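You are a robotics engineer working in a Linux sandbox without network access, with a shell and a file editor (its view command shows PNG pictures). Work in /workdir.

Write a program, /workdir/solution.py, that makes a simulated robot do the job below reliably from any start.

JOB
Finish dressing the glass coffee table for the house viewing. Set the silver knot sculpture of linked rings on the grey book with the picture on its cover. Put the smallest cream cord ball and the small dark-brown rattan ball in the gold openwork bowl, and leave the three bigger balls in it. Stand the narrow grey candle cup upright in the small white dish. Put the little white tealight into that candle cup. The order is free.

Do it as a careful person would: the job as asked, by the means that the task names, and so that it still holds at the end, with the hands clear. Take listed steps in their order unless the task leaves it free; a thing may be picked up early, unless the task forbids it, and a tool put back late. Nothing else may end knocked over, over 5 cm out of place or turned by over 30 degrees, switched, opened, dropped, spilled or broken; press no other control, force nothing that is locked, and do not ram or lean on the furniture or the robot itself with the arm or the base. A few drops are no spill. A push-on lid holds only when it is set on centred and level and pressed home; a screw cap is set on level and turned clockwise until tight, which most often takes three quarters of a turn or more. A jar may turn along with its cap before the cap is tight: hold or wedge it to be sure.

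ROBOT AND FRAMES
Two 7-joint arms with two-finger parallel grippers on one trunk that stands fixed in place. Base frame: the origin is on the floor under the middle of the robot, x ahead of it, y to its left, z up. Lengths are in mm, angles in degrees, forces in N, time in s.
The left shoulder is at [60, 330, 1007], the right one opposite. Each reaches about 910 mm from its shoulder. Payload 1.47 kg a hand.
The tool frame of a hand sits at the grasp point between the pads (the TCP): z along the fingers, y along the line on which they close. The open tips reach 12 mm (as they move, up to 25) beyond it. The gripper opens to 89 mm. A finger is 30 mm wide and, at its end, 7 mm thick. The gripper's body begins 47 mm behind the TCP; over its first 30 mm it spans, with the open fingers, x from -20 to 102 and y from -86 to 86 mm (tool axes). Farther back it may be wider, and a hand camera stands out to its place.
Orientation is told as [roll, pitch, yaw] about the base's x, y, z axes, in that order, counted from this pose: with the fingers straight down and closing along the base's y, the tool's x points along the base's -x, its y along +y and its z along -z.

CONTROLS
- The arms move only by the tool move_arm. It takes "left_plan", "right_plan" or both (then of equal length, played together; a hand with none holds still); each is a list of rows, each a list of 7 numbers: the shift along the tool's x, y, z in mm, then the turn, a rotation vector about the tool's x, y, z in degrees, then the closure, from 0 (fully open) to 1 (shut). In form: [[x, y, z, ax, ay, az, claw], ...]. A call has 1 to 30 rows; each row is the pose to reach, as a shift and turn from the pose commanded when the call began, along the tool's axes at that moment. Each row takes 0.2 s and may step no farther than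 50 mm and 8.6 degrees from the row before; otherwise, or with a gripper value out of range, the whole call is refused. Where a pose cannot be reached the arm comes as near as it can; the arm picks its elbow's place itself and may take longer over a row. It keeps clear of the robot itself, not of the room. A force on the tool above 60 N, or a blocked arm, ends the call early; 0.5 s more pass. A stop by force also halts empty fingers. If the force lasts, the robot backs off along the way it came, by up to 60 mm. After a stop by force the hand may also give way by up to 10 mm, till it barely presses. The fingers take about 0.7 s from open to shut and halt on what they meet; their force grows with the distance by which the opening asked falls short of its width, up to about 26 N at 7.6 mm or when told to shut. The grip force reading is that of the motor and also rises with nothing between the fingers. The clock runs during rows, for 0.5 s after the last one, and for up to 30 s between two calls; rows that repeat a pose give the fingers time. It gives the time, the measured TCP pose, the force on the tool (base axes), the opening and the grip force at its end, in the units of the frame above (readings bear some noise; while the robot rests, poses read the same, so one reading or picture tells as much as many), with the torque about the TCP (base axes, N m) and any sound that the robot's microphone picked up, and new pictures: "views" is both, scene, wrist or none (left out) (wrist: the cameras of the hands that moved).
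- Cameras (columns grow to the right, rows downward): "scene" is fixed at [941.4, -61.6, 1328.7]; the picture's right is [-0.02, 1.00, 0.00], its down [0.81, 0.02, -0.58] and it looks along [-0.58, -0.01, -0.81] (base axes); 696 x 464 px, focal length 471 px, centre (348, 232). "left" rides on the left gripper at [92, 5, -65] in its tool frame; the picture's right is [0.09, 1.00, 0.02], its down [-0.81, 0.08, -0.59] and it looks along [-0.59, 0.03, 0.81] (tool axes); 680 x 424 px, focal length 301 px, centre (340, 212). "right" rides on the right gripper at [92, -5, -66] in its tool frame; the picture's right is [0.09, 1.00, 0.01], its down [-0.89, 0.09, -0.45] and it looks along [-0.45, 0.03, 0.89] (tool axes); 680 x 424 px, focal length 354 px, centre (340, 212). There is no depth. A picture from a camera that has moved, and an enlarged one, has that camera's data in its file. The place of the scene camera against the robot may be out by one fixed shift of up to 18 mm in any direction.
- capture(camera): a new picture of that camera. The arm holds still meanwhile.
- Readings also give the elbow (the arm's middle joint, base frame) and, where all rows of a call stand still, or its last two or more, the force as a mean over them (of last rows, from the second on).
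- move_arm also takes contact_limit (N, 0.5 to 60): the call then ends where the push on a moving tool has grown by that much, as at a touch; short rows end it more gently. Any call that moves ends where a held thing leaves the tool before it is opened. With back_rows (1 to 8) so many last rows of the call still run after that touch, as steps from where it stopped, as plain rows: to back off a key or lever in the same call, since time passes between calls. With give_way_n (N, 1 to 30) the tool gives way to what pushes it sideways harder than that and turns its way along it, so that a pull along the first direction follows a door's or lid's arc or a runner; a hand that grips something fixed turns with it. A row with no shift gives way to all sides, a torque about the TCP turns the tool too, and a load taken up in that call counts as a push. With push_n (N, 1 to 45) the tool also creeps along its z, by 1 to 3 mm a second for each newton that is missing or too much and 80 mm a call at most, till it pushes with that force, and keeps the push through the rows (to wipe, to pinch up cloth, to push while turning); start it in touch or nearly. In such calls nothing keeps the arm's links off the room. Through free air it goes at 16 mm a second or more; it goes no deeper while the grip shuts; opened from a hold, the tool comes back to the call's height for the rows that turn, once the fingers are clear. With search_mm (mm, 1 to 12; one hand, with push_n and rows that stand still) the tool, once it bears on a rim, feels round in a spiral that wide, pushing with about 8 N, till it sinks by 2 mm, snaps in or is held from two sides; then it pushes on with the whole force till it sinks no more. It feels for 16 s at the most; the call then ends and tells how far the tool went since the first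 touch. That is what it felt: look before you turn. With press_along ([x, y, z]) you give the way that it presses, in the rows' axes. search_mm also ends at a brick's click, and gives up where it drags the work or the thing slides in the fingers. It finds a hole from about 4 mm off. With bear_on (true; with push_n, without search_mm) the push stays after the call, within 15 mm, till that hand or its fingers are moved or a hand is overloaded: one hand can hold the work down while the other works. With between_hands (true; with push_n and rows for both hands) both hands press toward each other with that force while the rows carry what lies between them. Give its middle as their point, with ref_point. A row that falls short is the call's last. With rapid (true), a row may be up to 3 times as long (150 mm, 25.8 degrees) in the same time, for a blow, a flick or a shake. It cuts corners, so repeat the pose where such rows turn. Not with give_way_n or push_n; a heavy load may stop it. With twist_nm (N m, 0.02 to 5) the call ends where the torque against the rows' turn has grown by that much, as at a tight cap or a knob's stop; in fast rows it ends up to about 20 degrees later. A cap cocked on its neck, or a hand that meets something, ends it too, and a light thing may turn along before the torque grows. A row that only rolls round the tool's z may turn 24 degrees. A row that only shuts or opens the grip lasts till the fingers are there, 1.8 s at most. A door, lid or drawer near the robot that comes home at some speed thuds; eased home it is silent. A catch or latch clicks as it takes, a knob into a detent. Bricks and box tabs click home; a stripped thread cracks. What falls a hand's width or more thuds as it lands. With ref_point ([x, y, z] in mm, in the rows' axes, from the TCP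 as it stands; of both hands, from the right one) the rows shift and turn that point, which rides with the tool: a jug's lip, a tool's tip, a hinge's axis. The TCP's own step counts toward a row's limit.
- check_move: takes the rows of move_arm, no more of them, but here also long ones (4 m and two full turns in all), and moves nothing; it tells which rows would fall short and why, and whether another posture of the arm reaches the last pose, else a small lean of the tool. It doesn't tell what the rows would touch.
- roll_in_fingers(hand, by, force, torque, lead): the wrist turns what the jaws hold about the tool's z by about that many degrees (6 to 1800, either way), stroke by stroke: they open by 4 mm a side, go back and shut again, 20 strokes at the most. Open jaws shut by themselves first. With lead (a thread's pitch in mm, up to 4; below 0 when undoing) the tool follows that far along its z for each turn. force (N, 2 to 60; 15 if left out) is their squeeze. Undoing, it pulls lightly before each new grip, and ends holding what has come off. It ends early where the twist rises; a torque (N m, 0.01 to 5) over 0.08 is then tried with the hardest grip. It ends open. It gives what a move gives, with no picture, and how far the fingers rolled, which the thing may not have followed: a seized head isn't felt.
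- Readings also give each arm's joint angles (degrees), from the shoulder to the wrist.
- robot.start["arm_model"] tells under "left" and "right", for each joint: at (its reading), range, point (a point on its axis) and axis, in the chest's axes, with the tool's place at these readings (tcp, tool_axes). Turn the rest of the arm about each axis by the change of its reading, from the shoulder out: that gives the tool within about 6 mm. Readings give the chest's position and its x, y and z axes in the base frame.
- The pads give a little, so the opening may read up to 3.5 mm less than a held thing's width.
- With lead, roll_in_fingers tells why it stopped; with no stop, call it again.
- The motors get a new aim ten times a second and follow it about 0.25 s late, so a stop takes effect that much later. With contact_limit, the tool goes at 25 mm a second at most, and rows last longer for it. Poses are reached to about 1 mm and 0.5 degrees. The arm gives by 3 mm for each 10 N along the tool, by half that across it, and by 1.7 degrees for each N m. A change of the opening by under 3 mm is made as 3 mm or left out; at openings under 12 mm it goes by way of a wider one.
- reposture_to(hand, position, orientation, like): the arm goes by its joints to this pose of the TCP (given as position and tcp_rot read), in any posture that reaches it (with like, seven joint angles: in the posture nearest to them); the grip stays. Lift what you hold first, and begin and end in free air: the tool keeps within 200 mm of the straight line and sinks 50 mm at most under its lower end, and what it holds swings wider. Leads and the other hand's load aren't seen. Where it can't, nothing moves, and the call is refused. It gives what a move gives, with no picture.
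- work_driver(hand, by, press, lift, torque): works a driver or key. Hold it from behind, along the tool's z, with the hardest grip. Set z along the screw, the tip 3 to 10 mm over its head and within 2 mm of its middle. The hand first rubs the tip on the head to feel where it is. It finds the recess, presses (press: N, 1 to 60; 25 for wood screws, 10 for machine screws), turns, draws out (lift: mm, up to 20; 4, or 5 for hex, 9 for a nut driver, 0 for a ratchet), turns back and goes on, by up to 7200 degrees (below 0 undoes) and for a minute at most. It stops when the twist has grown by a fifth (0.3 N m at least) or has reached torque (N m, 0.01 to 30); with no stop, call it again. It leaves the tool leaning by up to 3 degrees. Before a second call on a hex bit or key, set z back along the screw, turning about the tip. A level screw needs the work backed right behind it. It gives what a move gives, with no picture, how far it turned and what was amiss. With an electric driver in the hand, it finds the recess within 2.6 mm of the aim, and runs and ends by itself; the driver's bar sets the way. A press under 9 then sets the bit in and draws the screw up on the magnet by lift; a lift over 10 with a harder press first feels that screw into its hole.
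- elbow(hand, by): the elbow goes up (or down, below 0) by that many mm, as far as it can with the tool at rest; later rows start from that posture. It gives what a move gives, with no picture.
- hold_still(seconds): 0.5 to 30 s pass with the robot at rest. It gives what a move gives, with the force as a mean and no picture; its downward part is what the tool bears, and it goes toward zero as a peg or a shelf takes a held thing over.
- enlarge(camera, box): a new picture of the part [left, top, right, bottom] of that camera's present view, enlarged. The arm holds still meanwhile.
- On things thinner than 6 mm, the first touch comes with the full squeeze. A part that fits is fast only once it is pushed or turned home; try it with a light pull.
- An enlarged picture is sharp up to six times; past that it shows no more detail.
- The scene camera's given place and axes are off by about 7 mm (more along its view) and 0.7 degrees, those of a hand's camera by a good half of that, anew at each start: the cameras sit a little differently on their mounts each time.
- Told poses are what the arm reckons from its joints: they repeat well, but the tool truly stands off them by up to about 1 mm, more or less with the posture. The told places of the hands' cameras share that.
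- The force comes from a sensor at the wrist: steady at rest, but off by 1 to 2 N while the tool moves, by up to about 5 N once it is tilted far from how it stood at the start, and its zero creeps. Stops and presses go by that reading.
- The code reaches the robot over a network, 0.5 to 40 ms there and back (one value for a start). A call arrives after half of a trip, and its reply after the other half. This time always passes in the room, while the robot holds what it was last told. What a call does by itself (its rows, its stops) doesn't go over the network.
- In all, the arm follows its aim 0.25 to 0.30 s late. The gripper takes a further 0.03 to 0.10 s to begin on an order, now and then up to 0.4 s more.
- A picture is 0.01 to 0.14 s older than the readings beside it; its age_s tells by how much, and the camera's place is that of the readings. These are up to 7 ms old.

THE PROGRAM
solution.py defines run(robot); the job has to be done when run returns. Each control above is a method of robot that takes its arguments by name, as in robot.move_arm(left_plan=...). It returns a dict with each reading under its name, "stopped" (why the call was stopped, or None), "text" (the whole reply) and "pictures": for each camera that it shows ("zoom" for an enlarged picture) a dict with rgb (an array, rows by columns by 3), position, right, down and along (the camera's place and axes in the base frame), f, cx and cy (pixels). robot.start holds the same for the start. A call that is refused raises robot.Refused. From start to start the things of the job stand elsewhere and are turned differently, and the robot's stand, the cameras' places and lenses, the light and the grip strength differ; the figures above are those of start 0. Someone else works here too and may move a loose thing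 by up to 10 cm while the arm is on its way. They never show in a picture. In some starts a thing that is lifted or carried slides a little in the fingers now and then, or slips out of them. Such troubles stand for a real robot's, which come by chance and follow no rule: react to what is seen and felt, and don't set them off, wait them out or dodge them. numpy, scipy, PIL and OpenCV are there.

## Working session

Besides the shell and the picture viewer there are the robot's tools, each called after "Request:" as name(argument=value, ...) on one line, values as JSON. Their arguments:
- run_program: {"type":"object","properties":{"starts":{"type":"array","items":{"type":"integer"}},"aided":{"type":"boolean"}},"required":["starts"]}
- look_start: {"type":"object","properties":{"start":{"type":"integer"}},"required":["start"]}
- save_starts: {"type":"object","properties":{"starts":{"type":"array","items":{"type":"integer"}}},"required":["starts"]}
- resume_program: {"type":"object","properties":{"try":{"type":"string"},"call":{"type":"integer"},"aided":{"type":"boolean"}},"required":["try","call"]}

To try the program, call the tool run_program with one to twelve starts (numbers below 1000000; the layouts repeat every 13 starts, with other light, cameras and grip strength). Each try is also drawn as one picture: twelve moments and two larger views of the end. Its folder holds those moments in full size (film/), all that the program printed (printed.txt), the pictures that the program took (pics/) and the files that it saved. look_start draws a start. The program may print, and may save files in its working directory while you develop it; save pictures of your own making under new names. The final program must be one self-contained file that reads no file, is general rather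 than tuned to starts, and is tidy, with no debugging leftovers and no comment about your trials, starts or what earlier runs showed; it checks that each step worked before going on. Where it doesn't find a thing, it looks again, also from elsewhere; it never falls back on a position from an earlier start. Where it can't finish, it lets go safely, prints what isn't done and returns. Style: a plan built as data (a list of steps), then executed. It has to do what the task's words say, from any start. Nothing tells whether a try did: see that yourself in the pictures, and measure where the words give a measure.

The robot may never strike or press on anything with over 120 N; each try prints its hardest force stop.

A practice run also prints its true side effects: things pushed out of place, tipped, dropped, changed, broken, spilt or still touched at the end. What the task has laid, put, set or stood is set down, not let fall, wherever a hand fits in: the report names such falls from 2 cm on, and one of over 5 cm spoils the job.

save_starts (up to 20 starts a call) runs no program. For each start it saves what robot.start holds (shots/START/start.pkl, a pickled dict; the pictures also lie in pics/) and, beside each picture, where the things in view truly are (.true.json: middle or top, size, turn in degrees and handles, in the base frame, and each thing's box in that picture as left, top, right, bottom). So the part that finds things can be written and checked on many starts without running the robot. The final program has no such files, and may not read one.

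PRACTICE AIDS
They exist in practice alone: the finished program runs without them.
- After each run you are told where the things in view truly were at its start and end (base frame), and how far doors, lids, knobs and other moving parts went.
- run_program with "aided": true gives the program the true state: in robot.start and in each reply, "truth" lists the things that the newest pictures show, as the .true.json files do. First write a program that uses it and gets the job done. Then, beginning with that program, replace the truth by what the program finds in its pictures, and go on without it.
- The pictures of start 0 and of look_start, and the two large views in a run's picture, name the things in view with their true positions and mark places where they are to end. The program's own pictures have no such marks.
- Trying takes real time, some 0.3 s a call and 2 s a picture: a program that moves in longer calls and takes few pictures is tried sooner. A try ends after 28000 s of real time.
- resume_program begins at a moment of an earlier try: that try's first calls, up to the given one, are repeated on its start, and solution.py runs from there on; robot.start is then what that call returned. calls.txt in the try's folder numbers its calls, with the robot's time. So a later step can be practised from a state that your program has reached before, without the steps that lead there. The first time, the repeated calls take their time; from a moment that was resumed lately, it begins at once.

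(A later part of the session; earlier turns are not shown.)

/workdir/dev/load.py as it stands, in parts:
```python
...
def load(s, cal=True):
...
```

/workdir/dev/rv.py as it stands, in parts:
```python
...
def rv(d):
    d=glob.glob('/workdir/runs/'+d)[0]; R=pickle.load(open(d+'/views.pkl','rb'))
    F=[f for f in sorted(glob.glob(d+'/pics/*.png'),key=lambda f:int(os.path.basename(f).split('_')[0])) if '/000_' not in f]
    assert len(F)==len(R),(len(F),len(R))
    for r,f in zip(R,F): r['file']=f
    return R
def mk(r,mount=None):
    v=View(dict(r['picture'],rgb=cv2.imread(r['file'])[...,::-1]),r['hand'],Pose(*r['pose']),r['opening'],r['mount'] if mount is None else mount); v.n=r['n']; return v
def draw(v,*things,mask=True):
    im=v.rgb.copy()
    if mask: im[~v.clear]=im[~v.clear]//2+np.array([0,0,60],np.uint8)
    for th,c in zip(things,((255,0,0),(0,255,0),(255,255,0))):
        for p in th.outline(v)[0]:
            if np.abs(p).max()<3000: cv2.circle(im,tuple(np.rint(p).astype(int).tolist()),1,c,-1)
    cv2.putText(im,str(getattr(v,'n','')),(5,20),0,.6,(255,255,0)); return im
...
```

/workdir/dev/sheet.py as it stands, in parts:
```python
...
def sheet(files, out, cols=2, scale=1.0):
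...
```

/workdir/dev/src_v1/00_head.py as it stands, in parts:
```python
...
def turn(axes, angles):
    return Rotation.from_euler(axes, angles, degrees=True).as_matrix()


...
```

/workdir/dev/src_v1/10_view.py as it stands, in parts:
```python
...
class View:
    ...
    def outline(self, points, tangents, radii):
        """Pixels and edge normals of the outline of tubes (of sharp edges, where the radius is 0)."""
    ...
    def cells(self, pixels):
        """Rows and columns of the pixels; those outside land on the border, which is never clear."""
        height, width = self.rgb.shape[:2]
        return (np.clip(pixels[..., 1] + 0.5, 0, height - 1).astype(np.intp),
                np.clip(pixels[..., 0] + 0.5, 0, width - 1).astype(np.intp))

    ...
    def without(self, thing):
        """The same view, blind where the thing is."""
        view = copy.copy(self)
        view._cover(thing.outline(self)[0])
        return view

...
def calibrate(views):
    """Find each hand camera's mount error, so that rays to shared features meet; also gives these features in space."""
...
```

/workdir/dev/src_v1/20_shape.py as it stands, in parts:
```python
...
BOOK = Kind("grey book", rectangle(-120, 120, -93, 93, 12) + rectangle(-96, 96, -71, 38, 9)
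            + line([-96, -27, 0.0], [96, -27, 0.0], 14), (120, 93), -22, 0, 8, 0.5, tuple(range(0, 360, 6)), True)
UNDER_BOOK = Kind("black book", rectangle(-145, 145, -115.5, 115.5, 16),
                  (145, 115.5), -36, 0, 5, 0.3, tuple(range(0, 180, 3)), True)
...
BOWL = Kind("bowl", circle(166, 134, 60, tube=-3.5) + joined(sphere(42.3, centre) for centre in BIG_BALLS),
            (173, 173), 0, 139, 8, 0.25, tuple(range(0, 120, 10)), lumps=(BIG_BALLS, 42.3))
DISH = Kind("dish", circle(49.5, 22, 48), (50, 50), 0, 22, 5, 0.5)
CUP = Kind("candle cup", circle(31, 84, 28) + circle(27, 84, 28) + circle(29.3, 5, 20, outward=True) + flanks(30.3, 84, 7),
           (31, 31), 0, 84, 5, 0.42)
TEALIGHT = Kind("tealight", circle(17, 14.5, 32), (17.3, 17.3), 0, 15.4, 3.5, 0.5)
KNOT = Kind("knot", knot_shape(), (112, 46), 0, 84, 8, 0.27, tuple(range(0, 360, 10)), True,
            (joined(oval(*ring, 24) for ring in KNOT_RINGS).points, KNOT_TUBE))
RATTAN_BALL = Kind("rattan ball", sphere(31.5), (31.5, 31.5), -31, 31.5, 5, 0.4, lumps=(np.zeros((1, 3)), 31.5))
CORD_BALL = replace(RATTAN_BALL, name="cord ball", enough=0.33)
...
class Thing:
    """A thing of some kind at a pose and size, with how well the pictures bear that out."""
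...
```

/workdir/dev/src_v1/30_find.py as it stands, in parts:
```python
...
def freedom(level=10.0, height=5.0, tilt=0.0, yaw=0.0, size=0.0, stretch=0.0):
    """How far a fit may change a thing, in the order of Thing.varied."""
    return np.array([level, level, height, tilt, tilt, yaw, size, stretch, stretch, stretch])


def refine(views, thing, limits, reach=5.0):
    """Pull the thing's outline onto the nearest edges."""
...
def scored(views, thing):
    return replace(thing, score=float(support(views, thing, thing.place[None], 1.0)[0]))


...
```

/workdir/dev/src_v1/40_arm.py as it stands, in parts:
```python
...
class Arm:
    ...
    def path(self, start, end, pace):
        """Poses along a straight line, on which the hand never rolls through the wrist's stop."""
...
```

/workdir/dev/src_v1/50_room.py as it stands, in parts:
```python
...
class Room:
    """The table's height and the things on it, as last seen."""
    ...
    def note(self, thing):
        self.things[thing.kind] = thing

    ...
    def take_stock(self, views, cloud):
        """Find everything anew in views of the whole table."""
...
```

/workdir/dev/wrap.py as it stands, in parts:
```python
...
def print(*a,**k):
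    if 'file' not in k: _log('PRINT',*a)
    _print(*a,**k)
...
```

```bash
cd /workdir && cat src/70_job.py; cat dev/wrap.py dev/build.sh dev/ed.py dev/sum.py dev/rv.py
```

```text
# ---------------------------------------------------------------- the plan

class Step(NamedTuple):
    text: str
    thing: Kind
    target: Kind
    holds: Callable      # the ways to hold the thing
    goal: Callable       # where to let go of it
    done: Callable       # whether thing and target are as asked
    sinks: bool = False  # it goes out of sight in the target


PLAN = [
    Step("put the rattan ball in the bowl", RATTAN_BALL, BOWL, ball_holds, among_the_balls, lies_in_bowl),
    Step("put the small cord ball in the bowl", CORD_BALL, BOWL, ball_holds, among_the_balls, lies_in_bowl),
    Step("stand the candle cup in the dish", CUP, DISH, cup_holds, middle_of_dish, stands_in_dish),
    Step("put the tealight into the candle cup", TEALIGHT, CUP, tealight_holds, mouth_of_cup, lies_in_cup, sinks=True),
    Step("set the knot on the grey book", KNOT, BOOK, knot_holds, middle_of_book, sits_on_book),
]

SURVEY = [  # x, y, z, spin and lean of the left hand; the right one mirrors them
    (400, 330, 700, 0, 25), (620, 330, 700, 0, 25), (600, 160, 680, 70, 5), (620, 0, 690, 20, 25),
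    (480, -80, 700, -50, 0), (400, 60, 680, 30, 25), (420, 190, 700, 100, 0)]
ATTEMPTS = 4


# ---------------------------------------------------------------- carrying it out

class Job:
    def __init__(self, robot):
        self.robot = robot
        self.arms = [Arm(robot, hand) for hand in HANDS]
        self.room = Room()

    @property
    def travel_height(self):
        return self.room.table + 205

    def rise(self, arm):
        if self.room.table and arm.pose.position[2] < self.travel_height - 3:
            arm.go(arm.pose.at_height(self.travel_height), pace=25)

    def make_way(self, arm):
        for other in self.arms:
            self.rise(other)
            if other is not arm:
                other.park()

    def survey(self):
        views = []
        for arm in self.arms:
            self.make_way(arm)
            arm.park()
            side = SIDE[arm.hand]
            for x, y, z, spin, lean in SURVEY:
                arm.go(arm.natural([x, side * y, z], side * spin, lean))
                views.append(arm.look())
        mounts, cloud = calibrate(views)
        for arm in self.arms:
            arm.mount = mounts[arm.hand]
        self.room.take_stock(views, cloud)

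    def outlook(self, arm, poses, target):
        """Views of the target from about these poses, shifted so that the held thing does not hide it."""
        blinkered = arm.held and arm.look().without(arm.held)

        def merit(pose, shift):
            outline, _ = target.carried(pose.shifted(shift), blinkered.pose).outline(blinkered)
            shown = blinkered.clear[blinkered.cells(outline)].mean()
            return shown - np.linalg.norm(shift) / 500 - (arm.spare_reach(pose.shifted(shift)) < 20)

        for pose in poses:
            if blinkered:
                pose = pose.shifted(max(grid(0 * UP, 90, 30), key=lambda shift: merit(pose, shift)))
            arm.go(pose, pace=30 if arm.held else 45)
            yield arm.look()

    def look_around(self, thing):
        arm = min(self.arms, key=lambda arm: (not arm.held, flat_distance(arm.shoulder, thing.place)))
        self.make_way(arm)
        lean = np.clip((thing.place[0] - 300) / 10, 0, 28)
        poses = [arm.natural(thing.place, *stance) for stance in ((-65, lean / 4), (0, lean), (65, lean / 4))]
        poses = [pose.shifted(pose.axes @ [50, 0, -200]).at_height(max(self.travel_height, thing.top + 140)) for pose in poses]
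        poses = [pose.shifted([max(270 - pose.position[0], 0), 0, 0]) for pose in poses]
        return [view.without(arm.held) if arm.held else view for view in self.outlook(arm, poses, thing)]

    def look_near(self, kind, reach):
        """Look closely, from several sides, where the thing was last; tells whether it was found."""
        known = self.room.things.get(kind)
        found = known and self.room.find_near(known, self.look_around(known), reach)
        if found:
            self.room.note(found)
        return bool(found)

    def confirm(self, kind, view):
        """Correct the thing's place by the view; False unless it is still about where it was."""
        known = self.room[kind]
        found = self.room.find_near(known, [view], 15)
        rival = self.room.find_near(known, [view], 110)
        if not found or flat_distance(found.place, known.place) > 12 or (rival and rival.score > found.score + 0.1):
            return False
        self.room.note(found)
        return True

    def choose(self, step):
        """The arm, the hold and the way station, if it takes one, for the next move of the step's thing."""
        room, thing = self.room, self.room[step.thing]
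        goal = step.goal(room, thing)
        move = best_move(self.arms, room, thing, step.holds, goal)
        if move:
            return *move, None
        for place in room.way_stations(thing):
            station = Goal(place[None])
            farther = replace(thing, place=place + 8 * unit(thing.place - place) * [1, 1, 0])
            if all(best_move(self.arms, room, there, step.holds, goal) for there in (farther, replace(thing, place=place))):
                move = best_move(self.arms, room, thing, step.holds, station, fussy=False)
                if move:
                    return *move, station
        raise Setback(f"neither arm can bring the {thing.kind.name} there")

    def pick_up(self, arm, kind, hold):
        planned = self.room[kind]
        self.make_way(arm)
        arm.set_opening(FULL_OPENING)
        grip = hold.pose
        for height in (self.travel_height, planned.top + 50):
            arm.go(grip.at_height(height))
            if not self.confirm(kind, arm.look()):
                raise Setback(f"the {kind.name} is not where it was")
            thing = self.room[kind]
            rotation = turn("z", (thing.yaw - planned.yaw) * kind.boxy)
            grip = Pose(thing.place + rotation @ (hold.pose.position - planned.place), rotation @ hold.pose.axes)
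        arm.set_opening(hold.opening)
        arm.go(grip.at_height(planned.top + 35))
        arm.go(grip, pace=4, contact_limit=12 if kind is KNOT else 5)
        arm.set_opening(hold.width - 16 if kind in SMALL_BALLS else 0)
        if not arm.is_gripping or arm.opening > hold.width + 7:
            raise Setback(f"the fingers did not close on the {kind.name}")
        arm.held = refine([arm.look()], thing, freedom(level=3, height=0, yaw=2 * kind.boxy), 4)

    def carry(self, arm, hold, step, station):
        """Bring the held thing over its place, low but clear of everything; gives the pose in which to let go."""
        def rest():
            _, pose = best_set_down(arm, self.room, arm.held, hold._replace(pose=arm.pose), station or step.goal(self.room, arm.held))
            if not pose:
                raise Setback(f"the hand has no room at the {step.target.name}")
            return pose

        end = rest()
        hang = max(arm.pose.position[2] - arm.held.bottom, 35)
        height = self.room.skyline(arm.held, end.position) + hang + 25
        arm.go(arm.pose.shifted(12 * UP), pace=4)
        arm.go(arm.pose.at_height(height), pace=25)
        if not station:
            view, = self.outlook(arm, [end.at_height(height)], self.room[step.target])
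            if not self.confirm(step.target, view.without(arm.held)) and not self.look_near(step.target, 150):
                raise Setback(f"the {step.target.name} is not where it was")
            end = rest()
        arm.go(end.at_height(max(height, arm.pose.position[2])), end.shifted(25 * UP), pace=25)
        return end

    def set_down(self, arm, hold, rest):
        """Lower the held thing until its weight has left the hand, then let go."""
        arm.wait(0.5)
        weight = max(-arm.reading[f"{arm.hand}_contact_force"][2], 0)
        if not (arm.follow([rest.shifted(4 * UP)], 3, contact_limit=max(3.0, weight))
                or arm.follow([rest.shifted(-12 * UP)], 0.7, contact_limit=max(2.5, weight))):
            raise Setback(f"nothing was felt under the {arm.held.kind.name}")
        self.let_go(arm, min(hold.width + 12, hold.opening))

    def let_go(self, arm, opening):
        if arm.held:
            self.room.note(arm.held)
        arm.held = None
        arm.set_opening(opening)
        self.rise(arm)
        arm.set_opening(FULL_OPENING)

    def transfer(self, step):
        arm, hold, station = self.choose(step)
        self.pick_up(arm, step.thing, hold)
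        rest = self.carry(arm, hold, step, station)
        sinks = step.sinks and not station
        if sinks:
            arm.go(rest, pace=2, contact_limit=3)
            self.let_go(arm, FULL_OPENING)
        else:
            self.set_down(arm, hold, rest)
        if not self.look_near(step.thing, 80) and not sinks:
            raise Setback(f"the {step.thing.name} did not stay where it was put")

    def recover(self, step):
        for arm in self.arms:
            if arm.held and arm.is_gripping:
                arm.follow([arm.pose.at_height(self.room.table + 20)], 4, contact_limit=4)
            self.let_go(arm, arm.opening + 25)
        if not self.look_near(step.thing, 150):
            self.survey()

    def is_done(self, step):
        things = self.room.things
        return step.thing in things and step.target in things and step.done(things[step.thing], things[step.target])

    def carry_out(self, step):
        for _ in range(ATTEMPTS):
            if self.is_done(step):
                return
            try:
                self.transfer(step)
            except Setback as setback:
                print(f"{step.text}: {setback}")
                self.recover(step)


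def run(robot):
    job = Job(robot)
    job.survey()
    for step in PLAN:
        job.carry_out(step)
    job.make_way(None)
    for step in PLAN:
        if not job.is_done(step):
            print(f"not done: {step.text}")


# ================= development wrapper (not part of the final program)
import time as _time, pickle as _pickle, traceback as _tb
np.set_printoptions(precision=1, suppress=True, linewidth=200)
_NAMES={'grey book':'grey design book','black book':'black photo book','bowl':'openwork bowl','dish':'trinket dish','candle cup':'narrow candle cup','knot':'knot sculpture','tealight':'tealight','rattan ball':'small rattan ball','cord ball':'small cotton cord ball'}
_S=dict(n=0,t=0,truth={},log=None,views=[])
def _log(*a):
    if _S['log'] is None: _S['log']=open('log.txt','w')
    print('%3d %5.1f'%(_S['n'],_S['t']),*a,file=_S['log'],flush=True)
def _err(th):
    if th is None: return 'None'
    t=_S['truth'].get(_NAMES.get(th.kind.name)); s='%s %s s%.2f k%.3f'%(th.kind.name,th.place,th.score,th.scale[0])
    if th.tilt>0.5: s+=' tilt%.0f'%th.tilt
    if t:
        c=np.array(t.get('centre',t.get('top'))); s+=' ERR %s'%(th.middle-c)
        if th.kind.boxy: s+=' yaw %.0f'%wrapped(th.yaw-t['yaw'])
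        if t.get('tilt') and th.kind not in SMALL_BALLS: s+=' truetilt %s'%t['tilt']
    return s
class _Spy:
    def __init__(s,r): s._r=r; s.start=r.start; s.Refused=r.Refused; s._note(r.start)
    def _note(s,r):
        for x in r.get('truth') or []:
            if 'centre' not in x and x['name'] in _S['truth']: continue
            old=_S['truth'].get(x['name'])
            if old and 'centre' in old and 'centre' in x and x['name']!='medium cotton cord ball' and x['name']!=_S.get('held'):
                d=np.subtract(x['centre'],old['centre'])
                if np.linalg.norm(d)>2.5: _log('      TRUTH moved',x['name'],d,'->',x['centre'],x.get('tilt'))
            _S['truth'][x['name']]=x
            if x['name']==_S.get('held') and 'centre' in x and 'left_position' in r:
                h=_S['arm']; R=turn('xyz',r[h+'_tcp_rot'])@FINGERS_DOWN; c=np.r_[(np.array(x['centre'])-r[h+'_position'])@R,x['tilt']/2*('ball' not in x['name'])]
                if _S['inhand'] is None: _S['inhand']=c
                if np.linalg.norm(c-_S['inhand'])>2.5: _log('      TRUTH slid',x['name'],(c-_S['inhand'])[:3],'tilt',x['tilt'],'at',x['centre'],'w',r[h+'_width']); _S['inhand']=c
    def __getattr__(s,name):
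        f=getattr(s._r,name)
        def call(**k):
            try: r=f(**k)
            except s.Refused as e: _log('REFUSED',name,str(e)[:200]); raise
            _S['n']+=1; _S['t']=r.get('t',_S['t']); s._note(r)
            if r.get('stopped'): _log('  stop:',r['stopped'][:110],*[(r[h+'_position'],r[h+'_contact_force']) for h in HANDS if h+'_plan' in k])
            for key in r:
                if 'reach' in key or 'sound' in key or 'heard' in key: _log('  !!',key,str(r[key])[-200:])
            return r
        return call
def _after(cls,name,fn,before=None):
    f=getattr(cls,name)
    def g(self,*a,**k):
        t0=_time.process_time()
        if before: before(self,*a)
        r=f(self,*a,**k); fn(self,r,_time.process_time()-t0,*a); return r
    setattr(cls,name,g)
def _ang(arm,p): return '%s spin%.0f lean%s spare%.0f'%(p.position,arm.spin(p),Rotation.from_matrix(p.axes@FINGERS_DOWN).as_euler('ZYX',degrees=True)[1:].round(),arm.spare_reach(p))
_after(Room,'best_fit',lambda s,r,dt,like,views,places:_log('    fit',like.kind.name if r is None else '',len(views),'v',len(places),'p %.1fs'%dt,_err(r)))
_after(Room,'take_stock',lambda s,r,dt,*a:_log('stock %.1fs table %.1f'%(dt,s.table),_S['truth'].get('openwork bowl',{}).get('foot_top_z'),_err(s.things.get(BOOK))))
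_after(Job,'choose',lambda s,r,dt,step:_log('CHOOSE %.1fs'%dt,step.thing.name,r[0].hand,_ang(r[0],r[1].pose),'cost %.1f'%r[1].cost,r[2] and r[2].places))
def _picked(s,r,dt,arm,kind,hold):
    _S['held']=_NAMES[kind.name]; _log('  picked w',arm.opening,'/%.1f'%hold.width,arm.reading[arm.hand+'_finger_force'],_err(arm.held)); _S['arm']=arm.hand; _S['inhand']=None
_after(Job,'pick_up',_picked)
def _opening(arm,o):
    if _S.get('held') and _S['arm']==arm.hand:
        t=_S['truth'].get(_S.get('held'),{}); _log('  RELEASE',_ang(arm,arm.pose),'w',arm.opening,t.get('centre'),t.get('tilt')); _S['held']=None
_after(Arm,'set_opening',lambda *a:None,_opening)
_vinit=View.__init__
def _vi(self,picture,hand,pose,opening,mount):
    _vinit(self,picture,hand,pose,opening,mount); self.n=_S['n']
    _S['views'].append(dict(n=_S['n'],picture={k:v for k,v in picture.items() if k!='rgb'},hand=hand,pose=tuple(pose),opening=opening,mount=mount,truth=dict(_S['truth']),held=_S.get('held')))
View.__init__=_vi
_print=print
def print(*a,**k):
    if 'file' not in k: _log('PRINT',*a)
    _print(*a,**k)
_run=run
def run(robot):
    try: _run(_Spy(robot))
    except Exception: _log(_tb.format_exc()); raise
    finally:
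        _pickle.dump(_S['views'],open('views.pkl','wb'))
        _log('END cpu %.0f'%_time.process_time())
cd /workdir; cat src/*.py > dev/sol.py; cat dev/sol.py dev/wrap.py > solution.py; python -c "import solution"
def edit(p,*pairs):
    p='/workdir/'+p; s=open(p).read()
    for a,b in pairs:
        assert a in s,(p,a); s=s.replace(a,b)
    open(p,'w').write(s)
def between(p,a,b,new):
    p='/workdir/'+p; s=open(p).read(); i=s.index(a); j=s.index(b,i) if b else len(s); open(p,'w').write(s[:i]+new+s[j:])
import sys,glob,re
pat=sys.argv[2] if len(sys.argv)>2 else 'PRINT|slid|TRUTH moved|!!|REFUSED|Error|None$'
for d in sorted(glob.glob(f'/workdir/runs/{sys.argv[1]}*'),key=lambda d:int(d.split('start')[-1])):
    s=int(d.split('start')[-1]); L=open(d+'/log.txt').read().split('\n')
    print('==',d.split('/')[-1],'L%d'%(s%13),L[-2])
    for l in L:
        if re.search(pat,l) and not (len(sys.argv)<3 and re.search('CHOOSE|heard thud|fit tealight 3 v.*None',l)): print(re.sub(r' +',' ',l)[:170])
from load import *
from sheet import sheet
def rv(d):
    d=glob.glob('/workdir/runs/'+d)[0]; R=pickle.load(open(d+'/views.pkl','rb'))
    F=[f for f in sorted(glob.glob(d+'/pics/*.png'),key=lambda f:int(os.path.basename(f).split('_')[0])) if '/000_' not in f]
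    assert len(F)==len(R),(len(F),len(R))
    for r,f in zip(R,F): r['file']=f
    return R
def mk(r,mount=None):
    v=View(dict(r['picture'],rgb=cv2.imread(r['file'])[...,::-1]),r['hand'],Pose(*r['pose']),r['opening'],r['mount'] if mount is None else mount); v.n=r['n']; return v
def draw(v,*things,mask=True):
    im=v.rgb.copy()
    if mask: im[~v.clear]=im[~v.clear]//2+np.array([0,0,60],np.uint8)
    for th,c in zip(things,((255,0,0),(0,255,0),(255,255,0))):
        for p in th.outline(v)[0]:
            if np.abs(p).max()<3000: cv2.circle(im,tuple(np.rint(p).astype(int).tolist()),1,c,-1)
    cv2.putText(im,str(getattr(v,'n','')),(5,20),0,.6,(255,255,0)); return im
if __name__=='__main__':
    R=rv(sys.argv[1]); a,b=map(int,sys.argv[2:4])
    sheet([draw(mk(r),mask=False) for r in R if a<=r['n']<=b],'/workdir/dev/a.png',3,0.62)
```

```bash
cd /workdir; cat dev/load.py dev/lay.py dev/sheet.py; ls runs; python dev/lay.py 2>&1 | tail -40
```

```text
import sys, glob, pickle, os, time, numpy as np, cv2
sys.path.insert(0,'/workdir/dev')
import sol
from sol import *
np.set_printoptions(precision=1, suppress=True, linewidth=170)
def load(s, cal=True):
    d=pickle.load(open(sorted(glob.glob(f'/workdir/runs/*_start{s}/survey.pkl'))[-1],'rb'))
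    f=f'/workdir/dev/cal{s}.pkl'
    mk=lambda m:[View(v,v['hand'],v['pose'],v['width'],m[v['hand']]) for v in d['views']]
    m={h:np.zeros(6) for h in HANDS}; cloud=None
    if cal:
        if not os.path.exists(f): pickle.dump(calibrate(mk(m)),open(f,'wb'))
        m,cloud=pickle.load(open(f,'rb'))
    return mk(m), d['truth'], cloud, m
import pickle,glob,numpy as np
for s in range(39,52):
    T=pickle.load(open(sorted(glob.glob(f'/workdir/runs/*_start{s}/survey.pkl'))[-1],'rb'))['truth']
    o=[]
    for n,k in (('openwork bowl','bowl'),('grey design book','book'),('knot sculpture','knot'),('narrow candle cup','cup'),('tealight','tea'),('small cotton cord ball','cream'),('trinket dish','dish'),('small rattan ball','rat')):
        t=T[n];c=np.array(t.get('centre',t.get('top')))
        d=[np.linalg.norm(c-[60,y,1007]) for y in (330,-330)]
        o.append('%s %d,%d(%d/%d)'%(k,c[0],c[1],d[0],d[1])+(' y%d'%t['yaw'] if k in('book','knot') else ''))
    print(s%13,'z%d'%T['tealight']['foot_top_z'][0],' '.join(o))
print(T['knot sculpture'],T['openwork bowl'],T['glass coffee table'])
import sys
from PIL import Image, ImageDraw
def sheet(files, out, cols=2, scale=1.0):
    ims=[Image.open(f).convert('RGB') if isinstance(f,str) else Image.fromarray(f) for f in files]
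    ims=[i.resize((int(i.width*scale),int(i.height*scale)),Image.LANCZOS) for i in ims]
    w=max(i.width for i in ims); h=max(i.height for i in ims)
    rows=(len(ims)+cols-1)//cols
    S=Image.new('RGB',(w*cols,h*rows))
    for k,i in enumerate(ims):
        if isinstance(files[k],str): ImageDraw.Draw(i).text((3,3),'/'.join(files[k].split('/')[-3::2]),fill=(255,255,0))
        S.paste(i,(w*(k%cols),h*(k//cols)))
    S.save(out)
if __name__=='__main__':
    sheet(sys.argv[4:],sys.argv[1],int(sys.argv[2]),float(sys.argv[3]))
002_start9
003_start3
004_start7
005_start2
006_start2
007_start2
008_start0
008_start13
008_start15
008_start2
008_start26
008_start28
009_start39
010_start40
010_start41
010_start42
010_start43
010_start44
010_start45
010_start46
010_start47
010_start48
010_start49
010_start50
010_start51
011_start3
011_start4
012_start52
012_start53
013_start52
014_start0
015_start52
015_start53
015_start54
015_start55
015_start56
015_start57
015_start58
015_start60
016_start57
017_start57
0 z383 bowl 497,-310(952/705) book 465,34(763/792) y-91 knot 464,248(711/913) y180 cup 280,156(645/788) tea 313,49(722/766) cream 282,-62(743/686) dish 684,161(892/1004) rat 658,-148(968/861)
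1 z388 bowl 461,295(680/923) book 450,-72(800/738) y-91 knot 453,-276(924/700) y-4 cup 623,-176(951/820) tea 667,-34(935/910) cream 668,160(862/977) dish 260,-128(790/674) rat 274,2(707/709)
2 z392 bowl 487,-288(929/695) book 538,72(785/843) y85 knot 525,264(740/946) y174 cup 330,251(638/859) tea 347,79(716/786) cream 313,-74(754/686) dish 742,179(925/1045) rat 690,-165(992/875)
3 z385 bowl 468,334(686/955) book 486,-17(796/782) y-98 knot 510,-250(936/739) y-175 cup 704,-223(1027/872) tea 718,-135(1013/920) cream 686,-43(938/907) dish 306,-184(837/677) rat 318,49(703/747)
4 z398 bowl 460,260(676/894) book 475,-87(812/738) y-83 knot 478,-313(952/703) y-2 cup 664,-253(1013/832) tea 674,-146(982/878) cream 673,38(891/919) dish 271,-167(808/658) rat 301,23(698/719)
5 z389 bowl 452,317(674/934) book 476,-49(801/760) y-85 knot 495,-246(923/726) y1 cup 680,-137(966/868) tea 688,-30(946/925) cream 663,58(884/926) dish 290,-190(833/666) rat 289,62(685/742)
6 z406 bowl 546,297(722/955) book 522,-93(836/759) y-81 knot 530,-289(957/731) y-4 cup 724,-281(1061/869) tea 706,-184(1016/888) cream 732,61(921/964) dish 311,-85(766/689) rat 303,34(687/719)
7 z379 bowl 498,327(712/969) book 475,-64(814/760) y-93 knot 465,-263(925/713) y-7 cup 634,-280(1022/822) tea 639,-58(932/890) cream 676,67(897/945) dish 274,-44(755/716) rat 308,160(670/812)
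8 z393 bowl 480,245(693/896) book 510,-108(846/757) y-162 knot 534,-301(974/743) y2 cup 707,-290(1063/864) tea 724,-198(1042/908) cream 712,-60(957/915) dish 309,-202(843/667) rat 262,10(695/705)
9 z391 bowl 406,278(649/888) book 486,-77(817/752) y81 knot 394,-315(924/662) y6 cup 668,-296(1044/836) tea 665,-154(984/875) cream 656,42(883/914) dish 265,-167(811/662) rat 254,-1(700/699)
10 z391 bowl 441,272(668/897) book 508,-83(834/765) y-168 knot 560,-289(981/763) y-143 cup 738,-150(1009/905) tea 705,-60(968/926) cream 695,31(913/935) dish 333,-179(838/683) rat 309,2(716/718)
11 z392 bowl 453,348(673/955) book 478,-40(794/761) y-97 knot 496,-241(917/723) y0 cup 670,-236(1010/842) tea 683,-21(937/923) cream 684,92(887/953) dish 267,-94(769/684) rat 260,49(679/725)
12 z384 bowl 486,348(698/973) book 501,17(790/804) y-95 knot 470,-206(891/722) y167 cup 667,-218(1003/847) tea 666,17(918/930) cream 675,108(882/959) dish 273,39(712/748) rat 304,185(657/822)
{'name': 'knot sculpture', 'centre': [470.0, -206.0, 425.0], 'size': [232.0, 99.0, 92.0], 'yaw': 167.0, 'tilt': 0, 'foot_top_z': [379.0, 471.0]} {'name': 'openwork bowl', 'centre': [486.0, 348.0, 454.0], 'size': [345.0, 336.0, 139.0], 'yaw': 96.0, 'tilt': 0, 'foot_top_z': [384.0, 523.0]} {'name': 'glass coffee table', 'centre': [480.0, 143.0, 195.0], 'size': [863.0, 492.0, 379.0], 'yaw': -94.0, 'tilt': 0, 'foot_top_z': [5.0, 384.0]}
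```

View /workdir/start0/pics/000_scene.png

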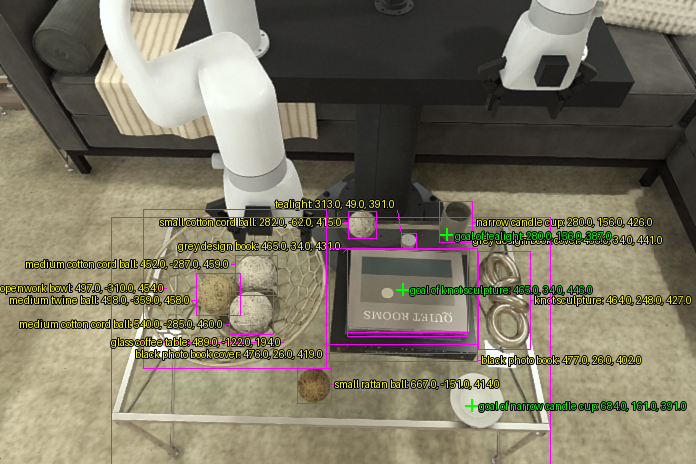

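```bash
cd /workdir && python dev/sum.py 015 'slid|PRINT|picked|RELEASE' | cut -c1-150 | grep -B1 -A1 -E 'slid|==' | grep -v '^--' | head -90
```

```text
== 015_start52 L0 258 367.6 END cpu 33
 58 103.6 picked w 66.0 /63.3 28.1 rattan ball [ 667.3 -151.8 415.3] s0.69 k1.005 ERR [0.3 0.2 1.6]
222 317.7 picked w 21.3 /20.6 28.3 knot [463.6 248.7 384.2] s0.55 k1.011 ERR [-0.4 -0.3 -0.3] yaw 0
233 330.8 TRUTH slid knot sculpture [ 0.8 -0.3 0.9] tilt 12 at [467.0, -7.0, 551.0] w 21.3
236 334.7 TRUTH slid knot sculpture [-0.6 0.3 -0.2] tilt 21 at [473.0, 100.0, 553.0] w 21.3
239 338.5 TRUTH slid knot sculpture [ 0.7 -0.5 0.2] tilt 12 at [405.0, 93.0, 551.0] w 21.3
242 342.8 TRUTH slid knot sculpture [-0.2 -0.1 0.3] tilt 4 at [466.0, 34.0, 509.0] w 21.3
245 348.7 RELEASE [457.7 18.4 521.5] spin25 lean[ 0. -11.] spare140 w 21.3 [463.0, 35.0, 486.0] 0
== 015_start53 L1 319 438.9 END cpu 35
 59 103.7 picked w 62.9 /62.7 25.7 rattan ball [274.1 2.7 418.6] s0.74 k0.994 ERR [0.1 0.7 0.8]
132 200.2 picked w 61.7 /62.5 25.7 candle cup [ 622.5 -177.2 387.8] s0.63 k1.008 ERR [-1.5 -1.2 0.1]
134 203.2 TRUTH slid narrow candle cup [ 0. 0.9 108. ] tilt 0 at [623.0, -177.0, 430.0] w 0.0
134 203.2 PRINT stand the candle cup in the dish: the right arm was stopped (stopped in row 4 (right hand): the held thing left the tool; the commande
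284 392.4 picked w 20.8 /20.2 25.6 knot [ 452.7 -277.9 387.8] s0.51 k0.988 ERR [-0.3 -0.9 -0.7] yaw 0
289 400.0 TRUTH slid knot sculpture [-0.6 0.6 3.5] tilt 5 at [451.0, -73.0, 509.0] w 20.8
298 410.0 TRUTH slid knot sculpture [-0.4 -0.4 3.8] tilt 13 at [400.0, 13.0, 550.0] w 20.8
301 413.8 TRUTH slid knot sculpture [0.1 1.4 2.4] tilt 9 at [455.0, -32.0, 548.0] w 20.8
304 418.6 TRUTH slid knot sculpture [-0.8 -1.2 0.5] tilt 5 at [450.0, -75.0, 504.0] w 20.8
306 421.7 TRUTH slid knot sculpture [ 2. -0.1 0.7] tilt 0 at [451.0, -74.0, 488.0] w 20.5
306 421.7 RELEASE [441. -59.4 532.1] spin2 lean[ 0. 10.] spare193 w 20.5 [451.0, -74.0, 488.0] 0
== 015_start54 L2 259 386.2 END cpu 43
 58 103.0 picked w 61.2 /60.7 28.2 rattan ball [ 681.1 -161.6 422.1] s0.69 k0.964 ERR [-0.9 -0.6 0.4]
 63 110.2 TRUTH slid small rattan ball [-1.2 0. -9.6] tilt 29 at [476.0, -286.0, 594.0] w 60.4
 69 122.2 PRINT put the rattan ball in the bowl: nothing was felt under the rattan ball
223 335.8 picked w 21.2 /20.5 27.8 knot [523.1 263.1 392.3] s0.54 k1.003 ERR [-0.9 -0.9 -0.6] yaw -0
234 348.6 TRUTH slid knot sculpture [0.2 1.2 0.1] tilt 11 at [548.0, 37.0, 562.0] w 21.2
237 352.5 TRUTH slid knot sculpture [ 0.5 -0.6 0.1] tilt 26 at [466.0, 30.0, 564.0] w 21.2
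240 356.3 TRUTH slid knot sculpture [-0. 0.4 0.2] tilt 12 at [469.0, 191.0, 561.0] w 21.2
243 361.1 TRUTH slid knot sculpture [ 0.4 -0.5 -0.5] tilt 0 at [540.0, 71.0, 519.0] w 21.2
246 367.3 RELEASE [531.7 55.8 527.4] spin13 lean[ 0. -10.] spare114 w 21.2 [538.0, 72.0, 494.0] 0
259 386.2 PRINT not done: put the tealight into the candle cup
== 015_start55 L3 272 394.6 END cpu 33
 59 105.4 picked w 62.8 /62.0 24.7 rattan ball [312.3 52.6 416. ] s0.77 k0.984 ERR [ 1.3 -1.4 1.2]
236 344.2 picked w 20.0 /19.2 24.9 knot [ 507.9 -251.1 385.5] s0.57 k0.941 ERR [-1.1 -1.1 -1. ] yaw -1
247 357.8 TRUTH slid knot sculpture [ 0.3 0.3 -0.4] tilt 11 at [523.0, 63.0, 556.0] w 20.0
250 361.6 TRUTH slid knot sculpture [ 0.5 -0.1 -0. ] tilt 21 at [388.0, 48.0, 559.0] w 20.0
253 365.4 TRUTH slid knot sculpture [-1.6 0.2 0.2] tilt 11 at [469.0, 17.0, 557.0] w 20.0
256 370.6 TRUTH slid knot sculpture [ 0.4 -0.1 0.1] tilt 0 at [484.0, -18.0, 505.0] w 20.0
259 376.3 RELEASE [491.3 -30.2 513.2] spin-4 lean[ -0. -10.] spare135 w 20.0 [484.0, -17.0, 481.0] 0
== 015_start56 L4 239 351.2 END cpu 34
 59 104.7 picked w 61.9 /60.9 28.2 rattan ball [299.8 23.8 427.6] s0.66 k0.967 ERR [-0.2 0.8 -0.2]
203 300.1 picked w 22.0 /21.3 28.1 knot [ 477.8 -314. 397.6] s0.50 k1.046 ERR [-0.2 -0. -0.4] yaw 1
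214 314.4 TRUTH slid knot sculpture [ 0.9 -0.2 0.5] tilt 11 at [528.0, -27.0, 565.0] w 22.0
217 318.3 TRUTH slid knot sculpture [-1.5 0.9 -0.2] tilt 18 at [417.0, -10.0, 566.0] w 21.6
220 322.1 TRUTH slid knot sculpture [-1.5 -0.9 -0.4] tilt 9 at [484.0, -52.0, 566.0] w 21.6
223 327.1 TRUTH slid knot sculpture [1.7 0.6 0.3] tilt 2 at [475.0, -88.0, 528.0] w 21.6
226 333.7 RELEASE [466.4 -70.6 538.6] spin2 lean[-0. 10.] spare183 w 22.0 [474.0, -87.0, 504.0] 0
== 015_start57 L5 259 378.4 END cpu 34
 59 105.8 picked w 62.4 /61.5 27.9 rattan ball [290.5 62.1 420.3] s0.74 k0.976 ERR [ 1.5 -0.9 1.5]
246 361.4 RELEASE [467.2 -33.4 522.8] spin-3 lean[ 0. 10.] spare156 w 20.5 [475.0, -49.0, 489.0] 0
== 015_start58 L6 289 416.5 END cpu 33
 59 107.5 picked w 62.3 /60.8 27.8 rattan ball [302.7 32.7 435.8] s0.78 k0.966 ERR [ 0.7 -1.3 0.1]
276 399.0 RELEASE [514.9 -77.7 539.1] spin-3 lean[ 0. 10.] spare148 w 20.9 [522.0, -93.0, 505.0] 0
== 015_start60 L8 281 414.7 END cpu 33
 59 107.8 picked w 62.4 /61.2 28.0 rattan ball [264.3 9.4 423.3] s0.74 k0.971 ERR [ 1.3 -0.6 0.5]
```

```bash
cd /workdir && sed -n 11,34p runs/015_start54/log.txt | cut -c1-200; sed -n 50,72p runs/015_start54/calls.txt | cut -c1-160; grep -n -A8 'picked w 61.7' runs/015_start53/log.txt | cut -c1-250;  sed -n 132,136p runs/015_start53/calls.txt | cut -c1-200
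```

```text
 49  92.5     fit  1 v 49 p 0.1s rattan ball [ 681.6 -162.2  422.1] s0.78 k0.964 ERR [-0.4 -1.2  0.4]
 49  92.5     fit  1 v 1992 p 0.0s rattan ball [ 681.6 -162.2  422.1] s0.78 k0.964 ERR [-0.4 -1.2  0.4]
 52  94.8     fit  1 v 49 p 0.1s rattan ball [ 681.3 -162.3  422.1] s0.69 k0.964 ERR [-0.7 -1.3  0.4]
 52  94.8     fit  1 v 1992 p 0.0s rattan ball [ 681.3 -162.3  422.1] s0.69 k0.964 ERR [-0.7 -1.3  0.4]
 58 103.0   picked w 61.2 /60.7 28.2 rattan ball [ 681.1 -161.6  422.1] s0.69 k0.964 ERR [-0.9 -0.6  0.4]
 63 110.2       TRUTH slid small rattan ball [-1.2  0.  -9.6] tilt 29 at [476.0, -286.0, 594.0] w 60.4
 65 111.2     fit  1 v 9 p 0.1s bowl [ 487.9 -288.7  395.1] s0.60 k0.969 ERR [ 0.9 -0.7  2.5]
 65 111.2     fit  1 v 729 p 0.1s bowl [ 487.9 -288.7  395.1] s0.60 k0.969 ERR [ 0.9 -0.7  2.5]
 69 122.2 PRINT put the rattan ball in the bowl: nothing was felt under the rattan ball
 72 125.1       TRUTH moved medium twine ball [2. 2. 0.] -> [497.0, -333.0, 464.0] 47
 72 125.1       TRUTH moved openwork bowl [3. 1. 0.] -> [490.0, -287.0, 460.0] 0
 72 125.1   stop: stopped in row 2 (right hand): the force on the tool changed by as much as was asked; the commanded pose now l ([566.6, -316.5, 479.5], [-0.3, -0.3, -0.1])
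 72 125.1   RELEASE [ 566.6 -316.5  479.5] spin-21 lean[10.  0.] spare156 w 60.4 [567.0, -315.0, 481.0] 28
 73 126.2       TRUTH moved small rattan ball [ 0. -1. -3.] -> [567.0, -316.0, 478.0] 28
 84 139.5     fit  3 v 1243 p 0.2s rattan ball [ 566.  -317.1  477.7] s0.64 k0.973 ERR [-1.  -1.1 -0.1]
 84 139.5 CHOOSE 0.4s cord ball right [312.5 -74.7 427.7] spin5 lean[0. 0.] spare102 cost 0.0 None
 88 144.5     fit  1 v 49 p 0.1s cord ball [313.3 -75.3 423.5] s0.57 k1.009 ERR [ 0.3 -1.3  1.8]
 88 144.5     fit  1 v 2025 p 0.1s cord ball [313.3 -75.3 423.5] s0.57 k1.009 ERR [ 0.3 -1.3  1.8]
 91 146.8     fit  1 v 49 p 0.1s cord ball [312.8 -75.4 423.5] s0.49 k1.009 ERR [-0.2 -1.4  1.8]
 91 146.8     fit  1 v 2025 p 0.1s cord ball [312.8 -75.4 423.5] s0.49 k1.009 ERR [-0.2 -1.4  1.8]
 97 154.6   picked w 49.6 /63.5 6.3 cord ball [310.3 -76.  423.5] s0.49 k1.009 ERR [-2.7 -2.   0.8]
104 162.7     fit  1 v 9 p 0.1s bowl [ 489.2 -287.6  395.1] s0.55 k0.969 ERR [-0.8 -0.6  2.5]
104 162.7     fit  1 v 729 p 0.1s bowl [ 489.2 -287.6  395.1] s0.55 k0.969 ERR [-0.8 -0.6  2.5]
108 171.6   stop: stopped in row 16 (right hand): the force on the tool changed by as much as was asked; the commanded pose now  ([426.1, -338.7, 489.8], [0.1, -0.2, 0.0])
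50 93.8 s move_arm
51 94.8 s hold_still
52 94.8 s capture
53 96.1 s move_arm
54 97.0 s move_arm
55 100.6 s move_arm
56 102.0 s move_arm
57 103.0 s hold_still
58 103.0 s capture
59 104.6 s move_arm
60 106.7 s move_arm
61 107.7 s hold_still
62 107.7 s capture
63 110.2 s move_arm
64 111.2 s hold_still
65 111.2 s capture
66 113.8 s move_arm
67 114.8 s hold_still
68 116.8 s move_arm
69 122.2 s move_arm
70 123.1 s move_arm
71 124.1 s move_arm
72 125.1 s move_arm
39:132 200.2   picked w 61.7 /62.5 25.7 candle cup [ 622.5 -177.2  387.8] s0.63 k1.008 ERR [-1.5 -1.2  0.1]
40-134 203.2       TRUTH slid narrow candle cup [  0.    0.9 108. ] tilt 0 at [623.0, -177.0, 430.0] w 0.0
41-134 203.2   stop: stopped in row 4 (right hand): the held thing left the tool; the commanded pose is now the measured one ([621.9, -177.7, 555.7], [-0.6, 0.2, 0.1])
42-134 203.2 PRINT stand the candle cup in the dish: the right arm was stopped (stopped in row 4 (right hand): the held thing left the tool; the commanded pose is now the measured one)
43-136 205.1   RELEASE [ 621.9 -177.7  555.7] spin5 lean[ 0. -0.] spare102 w 0.0 [623.0, -177.0, 430.0] 0
44-148 220.1     fit  3 v 3330 p 0.3s candle cup [ 622.  -177.4  382.1] s0.60 k0.977 ERR [-1.  -0.4 -6.8]
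45-148 220.1 CHOOSE 0.0s candle cup right [ 622.  -177.4  440.7] spin5 lean[0. 0.] spare49 cost 0.0 None
46-152 224.8     fit  1 v 49 p 0.1s candle cup [ 622.8 -175.8  387.8] s0.52 k0.977 ERR [-0.2  1.2 -1.2]
47-152 224.8     fit  1 v 1888 p 0.0s candle cup [ 622.8 -175.8  387.8] s0.52 k0.977 ERR [-0.2  1.2 -1.2]
132 200.2 s capture
133 201.5 s move_arm
134 203.2 s move_arm
135 204.1 s move_arm
136 205.1 s move_arm
```

```bash
cd /workdir/dev && cat > t20.py <<'E'
from rv import *
ims=[]
for d in ('015_start52','015_start57'):
    R=rv(d); last={}
    for r in R:
        if r['held']: last[r['held']]=r
    ims+=[draw(mk(r),mask=False) for k,r in last.items() if 'rattan' not in k]
sheet(ims,'/workdir/dev/a.png',4,0.5)
E
python t20.py
```

```text
(no output)
```

View /workdir/dev/a.png

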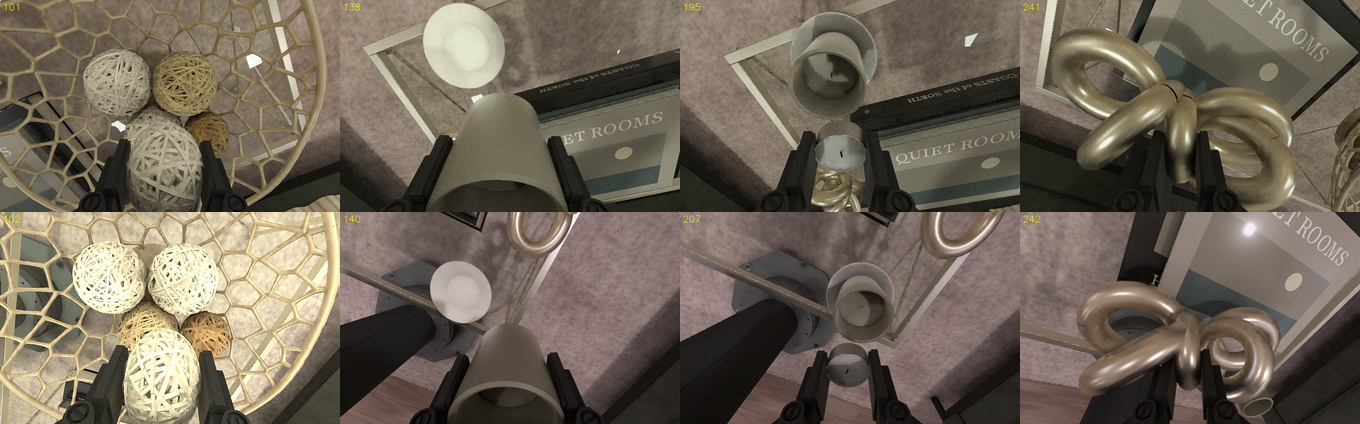

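```bash
cd /workdir/dev && cat > tt.py <<'E'
from rv import *
NAMES={BOOK:'grey design book',UNDER_BOOK:'black photo book',BOWL:'openwork bowl',DISH:'trinket dish',CUP:'narrow candle cup',KNOT:'knot sculpture',TEALIGHT:'tealight',RATTAN_BALL:'small rattan ball',CORD_BALL:'small cotton cord ball'}
KINDS={v:k for k,v in NAMES.items()}
def surveyed(d):
    R=rv(d); f='/workdir/dev/cache_%s.pkl'%d
    if not os.path.exists(f):
        views=[mk(r,np.zeros(6)) for r in R[:14]]; m,cloud=calibrate(views); room=Room(); room.take_stock(views,cloud)
        pickle.dump((room.table,room.footholds,{k.name:(t.place,t.axes,t.scale,t.score) for k,t in room.things.items()}),open(f,'wb'))
    room=Room(); room.table,room.footholds,T=pickle.load(open(f,'rb'))
    for k in NAMES:
        if k.name in T: room.note(Thing(k,*T[k.name]))
    return R,room
def at_truth(th,r):
    t=r['truth'][NAMES[th.kind]]
    if th.kind.boxy: th=replace(th,axes=turn('z',t['yaw']))
    return replace(th,place=th.place+np.array(t['centre'])-th.middle)
E
cat > t21.py <<'E'
from tt import *
from multiprocessing import Pool
def f(s):
    R,room=surveyed('015_start%d'%s); out=[]
    rs=[r for r in R if r['held']=='knot sculpture']
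    for r in rs[1:2]:
        v=mk(r).without(at_truth(room[KNOT],r)); b=room[BOOK]
        shown=v.clear[v.cells(b.outline(v)[0])].mean()
        out.append('%d shown %.2f score %.2f'%(s,shown,scored([v],refine([v],b,freedom(height=0,yaw=3))).score*max(.5,shown)/shown))
    T=R[13]['truth']
    out.append(' '.join('%s top%+.1f r%+.1f'%(k.name,room[k].top-T[NAMES[k]]['foot_top_z'][1],room[k].radius-T[NAMES[k]]['size'][0]/2) for k in (CUP,DISH,TEALIGHT,KNOT))+' cupH %d/%d'%(T[NAMES[CUP]]['size'][2],T[NAMES[CUP]]['size'][0]))
    return ' | '.join(out)
print('\n'.join(Pool(2).map(f,[52,53,54,55,56,57,58,60])))
E
OMP_NUM_THREADS=1 python t21.py
```

```text
52 shown 0.29 score 0.72 | candle cup top+0.5 r-0.2 dish top+1.3 r-0.4 tealight top+0.7 r-0.4 knot top-5.5 r-8.2 cupH 86/64
53 shown 0.24 score 0.83 | candle cup top+0.0 r-0.2 dish top+1.0 r-0.1 tealight top-0.8 r-0.4 knot top-6.2 r-7.8 cupH 85/63
54 shown 0.32 score 0.73 | candle cup top+0.6 r+0.1 dish top+0.8 r-0.5 tealight top-0.7 r-0.2 knot top-5.9 r-8.1 cupH 83/61
55 shown 0.22 score 0.84 | candle cup top-0.3 r+0.0 dish top+1.0 r-0.2 tealight top-0.4 r-0.5 knot top-5.7 r-8.2 cupH 84/62
56 shown 0.27 score 0.84 | candle cup top+0.1 r-0.4 dish top-0.5 r+0.0 tealight top-0.2 r-0.0 knot top-6.3 r-8.3 cupH 83/62
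57 shown 0.54 score 0.78 | candle cup top+0.5 r-0.4 dish top+0.5 r-0.2 tealight top+0.1 r-0.2 knot top-5.5 r-8.0 cupH 84/62
58 shown 0.38 score 0.76 | candle cup top+0.7 r-0.4 dish top+0.1 r-0.3 tealight top-0.1 r-0.1 knot top-6.1 r-7.9 cupH 83/62
60 shown 0.50 score 0.74 | candle cup top+0.2 r-0.3 dish top+0.8 r-0.3 tealight top-0.6 r-0.1 knot top-6.8 r-7.8 cupH 83/62
```

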